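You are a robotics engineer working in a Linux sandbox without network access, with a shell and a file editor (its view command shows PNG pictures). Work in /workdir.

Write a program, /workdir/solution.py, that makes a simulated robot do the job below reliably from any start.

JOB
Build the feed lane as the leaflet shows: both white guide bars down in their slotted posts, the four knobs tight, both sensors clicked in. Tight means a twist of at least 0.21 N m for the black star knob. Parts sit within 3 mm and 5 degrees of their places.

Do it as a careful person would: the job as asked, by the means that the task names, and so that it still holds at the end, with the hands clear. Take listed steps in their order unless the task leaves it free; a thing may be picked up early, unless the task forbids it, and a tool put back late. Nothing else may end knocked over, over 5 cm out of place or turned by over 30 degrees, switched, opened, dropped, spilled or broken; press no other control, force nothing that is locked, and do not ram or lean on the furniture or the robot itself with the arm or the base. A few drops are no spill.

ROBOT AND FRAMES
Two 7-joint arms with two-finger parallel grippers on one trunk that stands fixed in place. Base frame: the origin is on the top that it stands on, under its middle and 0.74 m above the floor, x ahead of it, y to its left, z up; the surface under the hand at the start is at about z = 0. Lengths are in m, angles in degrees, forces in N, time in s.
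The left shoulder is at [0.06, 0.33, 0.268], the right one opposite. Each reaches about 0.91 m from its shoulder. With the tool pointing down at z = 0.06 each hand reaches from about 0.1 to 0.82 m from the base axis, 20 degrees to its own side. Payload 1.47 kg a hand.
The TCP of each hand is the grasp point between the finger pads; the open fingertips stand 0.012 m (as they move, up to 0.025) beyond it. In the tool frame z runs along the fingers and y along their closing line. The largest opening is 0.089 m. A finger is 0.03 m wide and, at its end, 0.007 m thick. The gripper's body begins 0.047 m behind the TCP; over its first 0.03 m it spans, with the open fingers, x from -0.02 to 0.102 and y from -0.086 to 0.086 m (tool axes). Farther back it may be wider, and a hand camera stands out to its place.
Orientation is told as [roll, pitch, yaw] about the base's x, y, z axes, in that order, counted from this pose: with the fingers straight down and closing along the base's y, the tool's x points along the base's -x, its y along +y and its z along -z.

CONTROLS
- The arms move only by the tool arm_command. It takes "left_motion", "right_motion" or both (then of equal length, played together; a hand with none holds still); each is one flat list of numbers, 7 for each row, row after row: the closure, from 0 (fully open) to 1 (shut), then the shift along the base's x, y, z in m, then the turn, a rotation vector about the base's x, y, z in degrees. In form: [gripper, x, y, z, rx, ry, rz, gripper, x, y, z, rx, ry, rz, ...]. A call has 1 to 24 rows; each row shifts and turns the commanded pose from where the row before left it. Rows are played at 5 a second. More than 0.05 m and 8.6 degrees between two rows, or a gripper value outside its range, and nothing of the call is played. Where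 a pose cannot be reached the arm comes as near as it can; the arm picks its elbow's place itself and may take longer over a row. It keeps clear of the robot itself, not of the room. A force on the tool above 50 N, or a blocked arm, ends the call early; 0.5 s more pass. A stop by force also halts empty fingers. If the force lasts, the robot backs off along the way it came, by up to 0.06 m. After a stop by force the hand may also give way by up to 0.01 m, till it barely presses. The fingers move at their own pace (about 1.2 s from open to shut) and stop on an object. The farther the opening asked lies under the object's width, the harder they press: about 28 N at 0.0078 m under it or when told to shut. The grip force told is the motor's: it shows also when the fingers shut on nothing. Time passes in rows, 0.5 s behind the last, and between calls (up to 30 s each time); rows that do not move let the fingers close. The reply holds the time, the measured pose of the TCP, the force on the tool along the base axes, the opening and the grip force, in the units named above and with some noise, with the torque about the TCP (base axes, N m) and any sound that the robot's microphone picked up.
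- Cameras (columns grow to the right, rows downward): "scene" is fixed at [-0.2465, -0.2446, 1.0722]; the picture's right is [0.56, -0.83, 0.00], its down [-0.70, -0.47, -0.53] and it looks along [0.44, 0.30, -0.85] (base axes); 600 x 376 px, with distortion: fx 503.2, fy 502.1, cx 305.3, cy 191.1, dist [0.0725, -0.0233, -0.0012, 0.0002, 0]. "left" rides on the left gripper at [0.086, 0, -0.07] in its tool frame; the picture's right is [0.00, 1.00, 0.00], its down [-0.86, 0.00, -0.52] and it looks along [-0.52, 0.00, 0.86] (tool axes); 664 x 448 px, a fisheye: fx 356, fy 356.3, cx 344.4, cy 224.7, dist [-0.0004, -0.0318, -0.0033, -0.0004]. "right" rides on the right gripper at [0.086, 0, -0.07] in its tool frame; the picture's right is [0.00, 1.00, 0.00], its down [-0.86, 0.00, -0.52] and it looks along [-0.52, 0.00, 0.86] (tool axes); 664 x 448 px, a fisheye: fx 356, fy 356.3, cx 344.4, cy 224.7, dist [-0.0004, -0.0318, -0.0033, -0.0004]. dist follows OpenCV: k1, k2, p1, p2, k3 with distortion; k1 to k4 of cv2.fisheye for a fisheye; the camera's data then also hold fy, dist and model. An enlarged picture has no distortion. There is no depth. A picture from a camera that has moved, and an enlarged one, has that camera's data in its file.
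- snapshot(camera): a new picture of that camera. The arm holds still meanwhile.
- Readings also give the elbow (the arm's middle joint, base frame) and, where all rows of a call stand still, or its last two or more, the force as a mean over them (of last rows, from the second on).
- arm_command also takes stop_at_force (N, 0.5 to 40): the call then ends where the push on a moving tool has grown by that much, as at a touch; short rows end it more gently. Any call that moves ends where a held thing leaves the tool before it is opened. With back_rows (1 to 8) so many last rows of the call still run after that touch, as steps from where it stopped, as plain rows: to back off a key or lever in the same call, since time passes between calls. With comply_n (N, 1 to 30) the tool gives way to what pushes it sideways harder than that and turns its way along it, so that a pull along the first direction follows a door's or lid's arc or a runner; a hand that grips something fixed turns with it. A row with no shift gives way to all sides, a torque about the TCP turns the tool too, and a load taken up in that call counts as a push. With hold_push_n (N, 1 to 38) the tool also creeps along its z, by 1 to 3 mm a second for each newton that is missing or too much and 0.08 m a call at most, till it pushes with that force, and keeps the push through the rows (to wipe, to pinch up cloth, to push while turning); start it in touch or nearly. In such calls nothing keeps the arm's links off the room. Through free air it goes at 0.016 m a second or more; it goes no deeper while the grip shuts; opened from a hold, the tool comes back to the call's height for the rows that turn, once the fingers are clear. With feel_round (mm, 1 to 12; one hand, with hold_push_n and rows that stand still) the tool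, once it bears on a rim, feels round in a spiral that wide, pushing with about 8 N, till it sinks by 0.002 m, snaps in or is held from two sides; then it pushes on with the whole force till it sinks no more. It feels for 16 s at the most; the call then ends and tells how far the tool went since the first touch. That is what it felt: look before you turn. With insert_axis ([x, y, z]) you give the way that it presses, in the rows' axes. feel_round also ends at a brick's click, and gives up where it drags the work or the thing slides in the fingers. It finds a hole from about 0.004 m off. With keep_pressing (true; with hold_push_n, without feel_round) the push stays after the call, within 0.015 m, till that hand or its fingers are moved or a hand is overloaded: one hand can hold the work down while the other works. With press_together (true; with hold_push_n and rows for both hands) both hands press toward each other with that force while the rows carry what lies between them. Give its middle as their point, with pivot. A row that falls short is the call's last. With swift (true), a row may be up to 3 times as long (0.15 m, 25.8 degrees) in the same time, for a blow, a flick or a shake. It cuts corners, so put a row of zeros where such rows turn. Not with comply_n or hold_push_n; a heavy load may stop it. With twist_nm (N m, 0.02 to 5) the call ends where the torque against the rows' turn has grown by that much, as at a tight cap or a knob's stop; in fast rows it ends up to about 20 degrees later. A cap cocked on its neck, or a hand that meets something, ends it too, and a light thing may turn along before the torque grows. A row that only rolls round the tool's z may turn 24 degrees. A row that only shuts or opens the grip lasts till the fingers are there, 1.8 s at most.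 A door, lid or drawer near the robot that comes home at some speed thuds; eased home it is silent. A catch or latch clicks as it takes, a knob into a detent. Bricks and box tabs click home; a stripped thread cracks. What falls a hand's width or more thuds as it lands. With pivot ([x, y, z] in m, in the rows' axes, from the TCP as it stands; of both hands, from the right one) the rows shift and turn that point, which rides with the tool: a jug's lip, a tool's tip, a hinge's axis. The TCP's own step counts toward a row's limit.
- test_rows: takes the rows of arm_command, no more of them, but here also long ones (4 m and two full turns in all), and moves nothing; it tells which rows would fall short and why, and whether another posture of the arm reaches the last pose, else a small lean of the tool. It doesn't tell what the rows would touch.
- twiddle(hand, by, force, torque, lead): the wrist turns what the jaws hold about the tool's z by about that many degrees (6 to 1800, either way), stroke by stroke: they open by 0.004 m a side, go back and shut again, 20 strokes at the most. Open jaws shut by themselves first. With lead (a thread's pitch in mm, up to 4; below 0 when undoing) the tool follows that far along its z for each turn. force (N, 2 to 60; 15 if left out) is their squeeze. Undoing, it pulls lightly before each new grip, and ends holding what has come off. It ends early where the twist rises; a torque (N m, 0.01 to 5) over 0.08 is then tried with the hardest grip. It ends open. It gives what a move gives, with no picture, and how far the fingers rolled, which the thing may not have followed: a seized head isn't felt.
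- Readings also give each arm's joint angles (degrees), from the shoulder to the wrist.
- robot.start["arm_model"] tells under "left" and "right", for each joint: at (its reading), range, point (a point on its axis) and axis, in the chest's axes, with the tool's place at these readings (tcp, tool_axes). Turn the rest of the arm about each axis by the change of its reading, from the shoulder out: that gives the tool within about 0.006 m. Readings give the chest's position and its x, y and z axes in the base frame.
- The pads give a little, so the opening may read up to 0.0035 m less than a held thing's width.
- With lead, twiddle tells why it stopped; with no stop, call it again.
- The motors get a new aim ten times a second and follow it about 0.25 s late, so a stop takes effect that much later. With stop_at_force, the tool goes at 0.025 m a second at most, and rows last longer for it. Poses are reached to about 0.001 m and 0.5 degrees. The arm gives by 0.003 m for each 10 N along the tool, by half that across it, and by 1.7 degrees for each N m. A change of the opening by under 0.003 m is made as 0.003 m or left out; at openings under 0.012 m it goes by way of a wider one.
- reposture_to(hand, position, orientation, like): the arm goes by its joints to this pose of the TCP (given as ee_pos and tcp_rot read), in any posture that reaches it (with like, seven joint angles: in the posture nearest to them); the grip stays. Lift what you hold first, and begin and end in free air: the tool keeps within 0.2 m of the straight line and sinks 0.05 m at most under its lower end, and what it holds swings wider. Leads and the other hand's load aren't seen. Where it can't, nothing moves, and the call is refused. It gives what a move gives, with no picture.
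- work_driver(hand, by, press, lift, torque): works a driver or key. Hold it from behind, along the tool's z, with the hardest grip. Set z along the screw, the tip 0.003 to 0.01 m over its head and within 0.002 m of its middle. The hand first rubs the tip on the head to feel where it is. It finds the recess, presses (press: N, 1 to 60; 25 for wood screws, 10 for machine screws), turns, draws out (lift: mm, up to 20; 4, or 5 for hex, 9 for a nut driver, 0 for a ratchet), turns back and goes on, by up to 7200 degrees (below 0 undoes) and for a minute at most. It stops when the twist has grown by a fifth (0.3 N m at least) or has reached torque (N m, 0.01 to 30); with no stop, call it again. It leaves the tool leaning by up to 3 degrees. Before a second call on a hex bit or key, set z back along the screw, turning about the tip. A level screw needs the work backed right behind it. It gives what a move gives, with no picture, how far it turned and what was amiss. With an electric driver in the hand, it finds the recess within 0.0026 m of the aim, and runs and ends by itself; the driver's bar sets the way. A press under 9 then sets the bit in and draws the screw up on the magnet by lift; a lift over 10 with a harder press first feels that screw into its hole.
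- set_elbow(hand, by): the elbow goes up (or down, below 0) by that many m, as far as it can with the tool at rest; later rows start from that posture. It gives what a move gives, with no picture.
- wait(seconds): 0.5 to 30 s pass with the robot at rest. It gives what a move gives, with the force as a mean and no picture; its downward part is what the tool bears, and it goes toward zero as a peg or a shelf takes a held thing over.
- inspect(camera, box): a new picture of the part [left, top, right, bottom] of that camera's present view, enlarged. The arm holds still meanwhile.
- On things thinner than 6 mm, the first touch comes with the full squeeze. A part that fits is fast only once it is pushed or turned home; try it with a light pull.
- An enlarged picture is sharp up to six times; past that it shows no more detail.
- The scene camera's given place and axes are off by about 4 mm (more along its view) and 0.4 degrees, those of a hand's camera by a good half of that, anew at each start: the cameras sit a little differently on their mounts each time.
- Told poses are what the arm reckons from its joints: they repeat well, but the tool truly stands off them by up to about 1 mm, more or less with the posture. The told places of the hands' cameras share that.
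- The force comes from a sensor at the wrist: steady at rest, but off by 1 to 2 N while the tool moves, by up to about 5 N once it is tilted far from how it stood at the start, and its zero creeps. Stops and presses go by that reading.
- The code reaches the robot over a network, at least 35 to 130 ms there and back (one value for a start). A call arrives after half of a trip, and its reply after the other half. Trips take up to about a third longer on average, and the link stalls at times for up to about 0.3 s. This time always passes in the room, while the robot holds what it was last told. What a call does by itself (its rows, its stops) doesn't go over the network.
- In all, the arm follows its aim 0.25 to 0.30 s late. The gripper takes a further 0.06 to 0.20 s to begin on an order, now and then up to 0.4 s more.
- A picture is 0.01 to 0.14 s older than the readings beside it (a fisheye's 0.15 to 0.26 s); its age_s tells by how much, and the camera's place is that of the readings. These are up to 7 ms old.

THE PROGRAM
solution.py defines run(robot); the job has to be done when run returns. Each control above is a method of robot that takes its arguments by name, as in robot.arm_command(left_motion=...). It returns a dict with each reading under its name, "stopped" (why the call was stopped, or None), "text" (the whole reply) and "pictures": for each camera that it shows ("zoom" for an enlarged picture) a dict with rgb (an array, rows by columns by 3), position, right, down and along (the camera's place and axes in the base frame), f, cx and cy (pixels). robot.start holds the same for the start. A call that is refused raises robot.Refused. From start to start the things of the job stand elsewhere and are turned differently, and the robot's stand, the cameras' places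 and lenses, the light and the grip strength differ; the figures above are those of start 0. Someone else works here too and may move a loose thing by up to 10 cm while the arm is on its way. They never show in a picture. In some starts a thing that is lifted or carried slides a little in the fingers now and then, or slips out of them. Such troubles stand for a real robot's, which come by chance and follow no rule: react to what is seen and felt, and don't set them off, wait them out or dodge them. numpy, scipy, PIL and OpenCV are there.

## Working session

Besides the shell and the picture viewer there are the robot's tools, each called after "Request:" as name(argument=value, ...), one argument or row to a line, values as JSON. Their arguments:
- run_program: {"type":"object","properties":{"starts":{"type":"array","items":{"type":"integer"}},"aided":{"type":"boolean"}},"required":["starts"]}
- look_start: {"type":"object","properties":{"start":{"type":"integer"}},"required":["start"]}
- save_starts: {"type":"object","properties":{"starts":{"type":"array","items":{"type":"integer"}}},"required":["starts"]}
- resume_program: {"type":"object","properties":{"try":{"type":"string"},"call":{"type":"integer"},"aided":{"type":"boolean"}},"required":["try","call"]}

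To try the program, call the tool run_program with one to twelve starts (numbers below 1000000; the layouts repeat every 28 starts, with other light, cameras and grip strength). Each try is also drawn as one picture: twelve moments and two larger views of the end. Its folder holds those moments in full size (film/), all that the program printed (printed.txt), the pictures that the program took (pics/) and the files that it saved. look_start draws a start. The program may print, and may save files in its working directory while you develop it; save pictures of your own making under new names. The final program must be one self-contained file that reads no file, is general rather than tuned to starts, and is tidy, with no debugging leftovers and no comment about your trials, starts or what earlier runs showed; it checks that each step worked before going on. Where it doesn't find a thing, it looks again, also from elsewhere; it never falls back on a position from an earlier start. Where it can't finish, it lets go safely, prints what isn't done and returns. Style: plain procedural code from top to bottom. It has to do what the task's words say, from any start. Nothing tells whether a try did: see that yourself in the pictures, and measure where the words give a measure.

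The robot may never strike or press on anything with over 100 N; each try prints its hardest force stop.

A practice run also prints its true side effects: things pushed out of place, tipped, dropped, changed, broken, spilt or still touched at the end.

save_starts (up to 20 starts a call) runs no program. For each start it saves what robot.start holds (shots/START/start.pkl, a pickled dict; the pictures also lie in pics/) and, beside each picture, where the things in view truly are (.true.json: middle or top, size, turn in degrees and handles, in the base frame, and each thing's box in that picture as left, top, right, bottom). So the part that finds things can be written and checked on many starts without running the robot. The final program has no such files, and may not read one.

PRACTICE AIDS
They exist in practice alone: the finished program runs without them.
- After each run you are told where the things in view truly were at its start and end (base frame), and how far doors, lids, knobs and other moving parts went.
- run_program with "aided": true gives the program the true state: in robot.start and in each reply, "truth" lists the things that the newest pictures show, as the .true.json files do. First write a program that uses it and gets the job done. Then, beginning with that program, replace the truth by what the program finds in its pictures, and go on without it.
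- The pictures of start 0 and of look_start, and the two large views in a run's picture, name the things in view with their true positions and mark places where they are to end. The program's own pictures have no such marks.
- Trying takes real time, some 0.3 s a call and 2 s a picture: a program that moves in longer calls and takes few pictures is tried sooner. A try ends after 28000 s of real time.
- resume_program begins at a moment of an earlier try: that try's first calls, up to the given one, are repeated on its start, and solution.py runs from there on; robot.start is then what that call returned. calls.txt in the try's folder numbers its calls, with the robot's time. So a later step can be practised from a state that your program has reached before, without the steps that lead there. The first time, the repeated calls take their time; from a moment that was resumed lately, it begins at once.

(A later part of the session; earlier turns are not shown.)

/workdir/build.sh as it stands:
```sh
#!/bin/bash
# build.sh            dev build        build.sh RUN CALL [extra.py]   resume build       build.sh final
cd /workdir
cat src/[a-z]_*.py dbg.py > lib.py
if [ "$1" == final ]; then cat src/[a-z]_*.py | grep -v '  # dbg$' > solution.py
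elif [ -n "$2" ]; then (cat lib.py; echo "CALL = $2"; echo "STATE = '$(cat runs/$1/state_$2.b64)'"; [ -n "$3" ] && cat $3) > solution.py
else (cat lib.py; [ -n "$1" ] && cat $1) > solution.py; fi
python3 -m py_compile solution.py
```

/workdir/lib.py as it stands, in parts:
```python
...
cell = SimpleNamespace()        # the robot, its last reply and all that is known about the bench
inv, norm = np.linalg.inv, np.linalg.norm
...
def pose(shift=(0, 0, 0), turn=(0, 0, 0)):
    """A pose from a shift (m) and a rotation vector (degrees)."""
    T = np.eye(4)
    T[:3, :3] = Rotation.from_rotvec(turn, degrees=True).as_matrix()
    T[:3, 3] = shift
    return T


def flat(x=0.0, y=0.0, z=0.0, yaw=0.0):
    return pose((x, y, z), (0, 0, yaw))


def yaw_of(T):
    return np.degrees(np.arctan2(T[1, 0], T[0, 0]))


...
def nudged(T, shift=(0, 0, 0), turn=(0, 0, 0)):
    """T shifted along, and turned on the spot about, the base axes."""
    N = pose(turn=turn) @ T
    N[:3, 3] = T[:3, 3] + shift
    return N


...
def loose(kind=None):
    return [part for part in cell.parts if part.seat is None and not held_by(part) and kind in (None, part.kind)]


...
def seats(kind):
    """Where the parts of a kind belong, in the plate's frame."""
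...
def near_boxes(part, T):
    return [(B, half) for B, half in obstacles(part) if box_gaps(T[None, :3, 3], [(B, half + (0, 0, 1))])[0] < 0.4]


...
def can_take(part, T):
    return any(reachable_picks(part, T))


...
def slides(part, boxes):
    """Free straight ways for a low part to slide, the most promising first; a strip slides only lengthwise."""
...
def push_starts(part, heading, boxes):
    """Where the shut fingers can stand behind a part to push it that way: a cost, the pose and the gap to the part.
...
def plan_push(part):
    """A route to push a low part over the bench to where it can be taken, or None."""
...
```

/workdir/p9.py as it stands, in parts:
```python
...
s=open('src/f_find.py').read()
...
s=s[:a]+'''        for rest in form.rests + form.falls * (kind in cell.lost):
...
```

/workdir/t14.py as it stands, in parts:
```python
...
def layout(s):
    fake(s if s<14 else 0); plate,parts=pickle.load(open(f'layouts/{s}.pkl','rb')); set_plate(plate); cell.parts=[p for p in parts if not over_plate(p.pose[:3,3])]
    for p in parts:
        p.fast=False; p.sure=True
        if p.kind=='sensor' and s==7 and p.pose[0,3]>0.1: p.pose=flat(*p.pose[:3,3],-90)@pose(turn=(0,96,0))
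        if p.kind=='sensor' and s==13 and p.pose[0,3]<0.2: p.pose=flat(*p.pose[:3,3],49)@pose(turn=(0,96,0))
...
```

View /workdir/runs/033_start140/film.png

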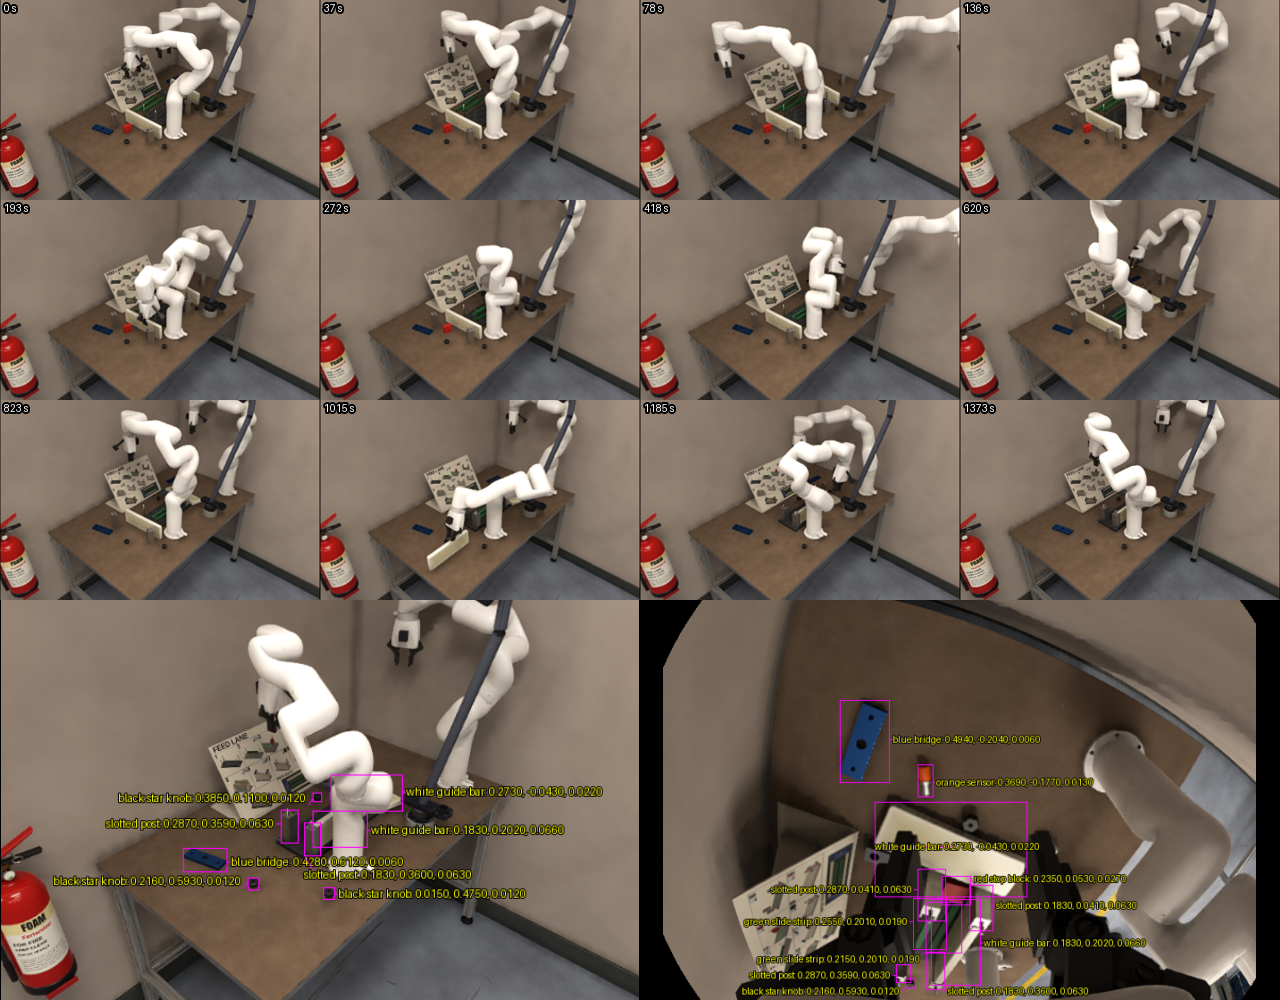

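```bash
cd /workdir; ls runs/033_start140 | head; ls runs/033_start140/pics | wc -l; head -c 600 runs/033_start140/calls.txt; echo; awk '{print}' runs/033_start140/calls.txt | sed -n '195,300p' | cut -c1-110 | tr '\n' '|' | cut -c1-3500; ls runs/033_start140/pics | sed -n '1,400p' | grep png | tr '\n' ' ' | cut -c1-2500
```

```text
calls.txt
film
film.png
pics
printed.txt
solution.py
408
1 2.5 s reposture_to
2 6.0 s reposture_to
3 9.5 s reposture_to
4 10.3 s arm_command
5 10.4 s snapshot
6 14.0 s reposture_to
7 17.0 s reposture_to
8 17.8 s arm_command
9 17.9 s inspect
10 21.0 s reposture_to
11 24.0 s reposture_to
12 24.8 s arm_command
13 24.8 s inspect
14 26.4 s reposture_to
15 27.2 s arm_command
16 27.3 s inspect
17 28.7 s reposture_to
18 29.4 s arm_command
19 29.5 s inspect
20 32.2 s reposture_to
21 34.5 s reposture_to
22 36.1 s reposture_to
23 37.1 s arm_command
24 37.2 s inspect
25 40.8 s reposture_to
26 43.5 s reposture_to
27 44.3 s arm_command
28 44.4 s inspect
29 45.2 s
195 282.5 s snapshot|196 282.6 s inspect|197 285.7 s reposture_to|198 287.4 s reposture_to|199 287.5 s test_rows|200 288.7 s arm_command|201 288.7 s snapshot|202 290.4 s arm_command|203 290.5 s inspect|204 292.4 s arm_command|205 294.9 s arm_command|206 296.3 s arm_command|207 297.3 s arm_command|208 297.4 s snapshot|209 298.8 s arm_command|210 301.6 s arm_command|211 303.6 s reposture_to|212 305.5 s reposture_to|213 305.6 s test_rows|214 307.4 s arm_command|215 307.4 s snapshot|216 307.5 s inspect|217 309.0 s arm_command|218 311.2 s arm_command|219 312.2 s arm_command|220 313.6 s arm_command|221 315.2 s arm_command|222 315.3 s test_rows|223 316.9 s arm_command|224 316.9 s snapshot|225 317.1 s inspect|226 319.0 s reposture_to|227 320.6 s arm_command|228 320.6 s snapshot|229 320.7 s inspect|230 352.2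 s reposture_to|231 354.3 s reposture_to|232 357.6 s reposture_to|233 360.2 s reposture_to|234 360.3 s test_rows|235 361.4 s arm_command|236 361.5 s snapshot|237 364.1 s arm_command|238 365.5 s arm_command|239 396.9 s arm_command|240 401.4 s reposture_to|241 403.0 s reposture_to|242 405.3 s reposture_to|243 407.6 s reposture_to|244 409.4 s reposture_to|245 410.9 s reposture_to|246 412.5 s reposture_to|247 415.5 s reposture_to|248 418.3 s reposture_to|249 418.4 s test_rows|250 420.3 s arm_command|251 421.7 s arm_command|252 423.3 s arm_command|253 423.4 s test_rows|254 425.0 s arm_command|255 426.4 s arm_command|256 458.9 s reposture_to|257 461.4 s reposture_to|258 461.5 s test_rows|259 463.3 s arm_command|260 464.7 s arm_command|261 466.3 s arm_command|262 466.4 s test_rows|263 468.0 s arm_command|264 469.3 s arm_command|265 501.5 s reposture_to|266 502.8 s reposture_to|267 504.4 s reposture_to|268 508.7 s reposture_to|269 510.7 s reposture_to|270 512.5 s reposture_to|271 514.1 s reposture_to|272 515.8 s reposture_to|273 517.1 s reposture_to|274 518.6 s reposture_to|275 520.9 s reposture_to|276 521.0 s test_rows|277 523.0 s arm_command|278 523.0 s snapshot|279 524.9 s arm_command|280 525.0 s inspect|281 527.0 s arm_command|282 529.4 s arm_command|283 531.2 s arm_command|284 532.2 s arm_command|285 533.4 s arm_command|286 536.1 s arm_command|287 538.9 s reposture_to|288 539.0 s test_rows|289 540.8 s arm_command|290 540.8 s snapshot|291 540.9 s inspect|292 542.9 s arm_command|293 544.3 s arm_command|294 545.6 s arm_command|295 547.0 s arm_command|296 547.1 s test_rows|297 549.9 s arm_command|298 552.1 s reposture_to|299 552.2 s test_rows|300 553.2 s arm_command|
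000_left.png 000_right.png 000_scene.png 006_left.png 011_zoom.png 016_zoom.png 020_zoom.png 023_zoom.png 029_zoom.png 035_zoom.png 041_zoom.png 046_zoom.png 056_left.png 060_left.png 063_left.png 067_left.png 072_left.png 076_left.png 087_right.png 091_right.png 094_right.png 099_left.png 102_left.png 106_left.png 109_left.png 116_left.png 120_left.png 123_left.png 127_left.png 132_right.png 133_zoom.png 139_right.png 140_zoom.png 148_right.png 150_zoom.png 156_right.png 165_right.png 166_zoom.png 175_right.png 176_zoom.png 185_right.png 186_zoom.png 199_left.png 201_zoom.png 207_left.png 213_left.png 214_zoom.png 223_left.png 224_zoom.png 227_left.png 228_zoom.png 234_left.png 236_zoom.png 241_left.png 249_left.png 250_zoom.png 258_left.png 259_zoom.png 263_left.png 264_zoom.png 272_right.png 318_right.png 320_zoom.png 331_right.png 332_zoom.png 342_right.png 343_zoom.png 347_right.png 348_zoom.png 351_right.png 352_zoom.png 364_right.png 366_zoom.png 377_right.png 378_zoom.png 380_right.png 381_zoom.png 397_right.png 398_zoom.png 402_right.png 403_zoom.png 405_right.png 406_zoom.png 418_left.png 421_left.png 424_left.png 427_left.png 430_left.png 433_left.png 434_zoom.png 440_right.png 442_zoom.png 454_right.png 455_zoom.png 466_right.png 467_zoom.png 470_right.png 471_zoom.png 476_right.png 478_zoom.png 489_right.png 490_zoom.png 502_right.png 503_zoom.png 506_right.png 507_zoom.png 515_left.png 517_zoom.png 529_left.png 530_zoom.png 542_left.png 543_zoom.png 548_left.png 549_zoom.png 553_left.png 555_zoom.png 567_left.png 568_zoom.png 578_left.png 579_zoom.png 582_left.png 583_zoom.png 587_left.png 589_zoom.png 601_left.png 602_zoom.png 628_left.png 629_zoom.png 631_left.png 632_zoom.png 644_left.png 647_left.png 650_left.png 653_left.png 658_left.png 660_zoom.png 671_left.png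 672_zoom.png 682_left.png 683_zoom.png 687_left.png 690_left.png 693_left.png 696_left.png 701_left.png 704_left.png 708_right.png 711_right.png 716_right.png 719_left.png 722_left.png 725_left.png 729_left.png 734_left.png 737_left.png 740_left.png 744_left.png 748_left.png 751_left.png 754_left.png 757_left.png 761_left.png 764_left.png 769_left.png 773_left.png 777_right.png 780_right.png 783_right.png 790_right.png 794_right.png 797_right.png 800_right.png 804_left.png 809_left.png 812_left.png 815_left.png 820_left.png 825_left.png 829_right.png 832_right.png 835_right.png 838_left.png 841_left.png 845_left.png 850_left.png 856_left.png 859_left.png 862_left.png 866_left.pn
```

```bash
cd /workdir; ./build.sh; cat > t95.py <<'E'
from t14 import *
layout(19)
print([(p.kind,np.round(p.pose[:3,3],3),round(yaw_of(p.pose))) for p in cell.parts if abs(p.pose[0,3]-.4)<.12])
ss=sorted(loose('strip'),key=lambda p:p.pose[0,3]); s=ss[0]
ss[1].pose=cell.plate@seats('strip')[1]; ss[1].seat=1
for y in (.177,.150,.122):
    s.pose=flat(.384+(.177-y)*.05,y,.008,-88)
    t0=time.time(); print(y,'take',can_take(s,s.pose))
    boxes=near_boxes(s,s.pose); sl=slides(s,boxes); print(len(sl),[(round(h),round(norm(v),3), bool(can_take(s,nudged(s.pose,v)))) for h,v in sl][:70])
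    for h in (-88,92): print(h,len(push_starts(s,h,boxes)))
    r=plan_push(s); print(r and (r.hand,(r.move.poses[3]-r.move.tool)[:3,3],r.cost),time.time()-t0)
E
OMP_NUM_THREADS=1 python3 t95.py; ls runs/033_start131/pics | grep png | tail -32 | tr '\n' ' '
```

```text
[('bar', array([0.297, 0.389, 0.049]), 4), ('bridge', array([0.486, 0.453, 0.006]), 92), ('block', array([0.498, 0.541, 0.027]), 106), ('post', array([0.373, 0.581, 0.053]), -170), ('strip', array([0.44 , 0.221, 0.008]), 97), ('strip', array([0.384, 0.178, 0.008]), 92), ('holder', array([ 0.445, -0.029,  0.014]), 0), ('bar', array([ 0.322, -0.103,  0.049]), 4), ('bridge', array([ 0.419, -0.174,  0.006]), 85), ('post', array([ 0.353, -0.256,  0.052]), -13), ('sensor', array([0.445, 0.065, 0.013]), -167), ('sensor', array([ 0.406, -0.335,  0.013]), 165)]
0.177 take False
43 [(-84, np.float64(0.015), False), (-86, np.float64(0.015), False), (-88, np.float64(0.015), False), (-84, np.float64(0.025), False), (88, np.float64(0.015), False), (-90, np.float64(0.015), False), (90, np.float64(0.015), False), (-86, np.float64(0.025), False), (-92, np.float64(0.015), False), (92, np.float64(0.015), False), (-84, np.float64(0.035), True), (94, np.float64(0.015), False), (-88, np.float64(0.025), False), (88, np.float64(0.025), False), (-86, np.float64(0.035), False), (-84, np.float64(0.045), True), (-90, np.float64(0.025), False), (90, np.float64(0.025), False), (-92, np.float64(0.025), False), (-84, np.float64(0.055), True), (-88, np.float64(0.035), False), (-86, np.float64(0.045), False), (92, np.float64(0.025), False), (88, np.float64(0.035), False), (-90, np.float64(0.035), False), (90, np.float64(0.035), False), (-86, np.float64(0.055), True), (-88, np.float64(0.045), False), (88, np.float64(0.045), False), (-92, np.float64(0.035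), False), (-90, np.float64(0.045), False), (90, np.float64(0.045), False), (-88, np.float64(0.055), False), (88, np.float64(0.055), False), (88, np.float64(0.065), False), (-90, np.float64(0.055), False), (90, np.float64(0.055), False), (88, np.float64(0.075), False), (90, np.float64(0.065), False), (-88, np.float64(0.065), False), (-90, np.float64(0.065), False), (-86, np.float64(0.065), False), (90, np.float64(0.075), False)]
-88 7
92 11
('left', array([ 0.004, -0.042,  0.   ]), np.float64(1.3331456861017519)) 12.718474388122559
0.15 take False
46 [(-84, np.float64(0.015), False), (-86, np.float64(0.015), False), (-88, np.float64(0.015), False), (-84, np.float64(0.025), True), (88, np.float64(0.015), False), (-90, np.float64(0.015), False), (90, np.float64(0.015), False), (-86, np.float64(0.025), False), (-92, np.float64(0.015), False), (92, np.float64(0.015), False), (94, np.float64(0.015), False), (-88, np.float64(0.025), False), (88, np.float64(0.025), False), (96, np.float64(0.015), False), (-90, np.float64(0.025), False), (90, np.float64(0.025), False), (-92, np.float64(0.025), False), (92, np.float64(0.025), False), (-88, np.float64(0.035), False), (88, np.float64(0.035), False), (-86, np.float64(0.035), False), (-84, np.float64(0.035), False), (94, np.float64(0.025), False), (-90, np.float64(0.035), False), (90, np.float64(0.035), False), (96, np.float64(0.025), False), (88, np.float64(0.045), False), (-92, np.float64(0.035), False), (92, np.float64(0.035), False), (90, np.float64(0.045), False), (94, np.float64(0.035), False), (88, np.float64(0.055), False), (92, np.float64(0.045), False), (90, np.float64(0.055), False), (88, np.float64(0.065), True), (92, np.float64(0.055), False), (90, np.float64(0.065), False), (88, np.float64(0.075), True), (88, np.float64(0.085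), True), (90, np.float64(0.075), False), (92, np.float64(0.065), False), (88, np.float64(0.095), True), (90, np.float64(0.085), False), (88, np.float64(0.105), True), (90, np.float64(0.095), False), (90, np.float64(0.105), False)]
-88 10
92 7
('left', array([ 0.003, -0.032,  0.   ]), np.float64(1.54643800252918)) 12.047566413879395
0.122 take False
44 [(88, np.float64(0.015), False), (90, np.float64(0.015), False), (92, np.float64(0.015), False), (94, np.float64(0.015), False), (88, np.float64(0.025), True), (96, np.float64(0.015), False), (90, np.float64(0.025), False), (92, np.float64(0.025), False), (88, np.float64(0.035), True), (94, np.float64(0.025), False), (90, np.float64(0.035), True), (96, np.float64(0.025), False), (88, np.float64(0.045), True), (92, np.float64(0.035), False), (90, np.float64(0.045), True), (94, np.float64(0.035), False), (88, np.float64(0.055), False), (96, np.float64(0.035), False), (92, np.float64(0.045), False), (90, np.float64(0.055), False), (88, np.float64(0.065), False), (94, np.float64(0.045), False), (92, np.float64(0.055), False), (90, np.float64(0.065), False), (88, np.float64(0.075), True), (88, np.float64(0.085), True), (94, np.float64(0.055), False), (90, np.float64(0.075), False), (92, np.float64(0.065), False), (88, np.float64(0.095), True), (90, np.float64(0.085), False), (92, np.float64(0.075), False), (88, np.float64(0.105), True), (90, np.float64(0.095), True), (92, np.float64(0.085), False), (88, np.float64(0.115), True), (90, np.float64(0.105), True), (88, np.float64(0.125), True), (92, np.float64(0.095), False), (90, np.float64(0.115), True), (90, np.float64(0.125), True), (92, np.float64(0.105), False), (88, np.float64(0.135), True), (90, np.float64(0.135), True)]
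-88 14
92 0
None 17.09026288986206
220_left.png 221_zoom.png 241_right.png 244_zoom.png 254_right.png 255_zoom.png 257_right.png 258_zoom.png 282_left.png 284_zoom.png 295_left.png 296_zoom.png 298_left.png 299_zoom.png 312_left.png 313_zoom.png 318_left.png 319_zoom.png 324_left.png 325_zoom.png 331_left.png 332_zoom.png 337_left.png 338_zoom.png 343_left.png 344_zoom.png 349_left.png 350_zoom.png 356_left.png 357_zoom.png 362_left.png 363_zoom.png 
```

```bash
cd /workdir; ls; wc -l src/*; diff -r src bak/src_33 && echo same; cat build.sh
```

```text
__pycache__
armfit.py
bak
build.sh
dbg.py
dev.py
devp.py
e1.py
e10.py
e11.py
e12.py
e13.py
e14.py
e15.py
e16.py
e17.py
e2.py
e3.py
e4.py
e5.py
e6.py
e7.py
e8.py
e9.py
ed.py
explib.py
guardB.pkl
iktest.py
inj.py
k_0000_plate.pkl
kin0.py
kv.py
layouts
lib.py
lib_old.py
log.txt
mastm.py
mklay.py
mont.py
mounts.pkl
o1.txt
o2.txt
offl.py
p1.py
p10.py
p11.py
p12.py
p13.py
p14.py
p15.py
p16.py
p17.py
p2.py
p3.py
p4.py
p5.py
p6.py
p7.py
p8.py
p9.py
pics
pl.sh
plate_fit.pkl
pv.py
ra.pkl
rb.pkl
rc.pkl
rd.pkl
rs.py
runs
self16.pkl
shots
slips.py
solution.py
src
start0
t1.py
t10.py
t11.py
t12.py
t13.py
t14.py
t15.py
t16.py
t17.py
t18.py
t19.py
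t2.py
t20.py
t21.py
t22.py
t23.py
t24.py
t25.py
t26.py
t27.py
t28.py
t29.py
t3.py
t30.py
t31.py
t32.py
t33.py
t34.py
t35.py
t36.py
t37.py
t38.py
t39.py
t4.py
t40.py
t41.py
t42.py
t43.py
t44.py
t45.py
t46.py
t47.py
t48.py
t49.py
t5.py
t50.py
t51.py
t52.py
t53.py
t54.py
t55.py
t56.py
t57.py
t58.py
t59.py
t6.py
t60.py
t61.py
t62.py
t63.py
t64.py
t65.py
t66.py
t67.py
t7.py
t70.py
t71.py
t72.py
t73.py
t74.py
t8.py
t80.py
t81.py
t82.py
t83.py
t84.py
t85.py
t86.py
t87.py
t88.py
t89.py
t9.py
t90.py
t91.py
t92.py
t93.py
t94.py
t95.py
t_col.py
t_self.py
tri.py
truths.py
    70 src/a_geom.py
   197 src/b_arm.py
   299 src/c_move.py
   123 src/d_models.py
   167 src/e_see.py
   251 src/f_find.py
   232 src/g_parts.py
   443 src/h_plan.py
   581 src/i_work.py
  2363 total
same
#!/bin/bash
# build.sh            dev build        build.sh RUN CALL [extra.py]   resume build       build.sh final
cd /workdir
cat src/[a-z]_*.py dbg.py > lib.py
if [ "$1" == final ]; then cat src/[a-z]_*.py | grep -v '  # dbg$' > solution.py
elif [ -n "$2" ]; then (cat lib.py; echo "CALL = $2"; echo "STATE = '$(cat runs/$1/state_$2.b64)'"; [ -n "$3" ] && cat $3) > solution.py
else (cat lib.py; [ -n "$1" ] && cat $1) > solution.py; fi
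python3 -m py_compile solution.py
```

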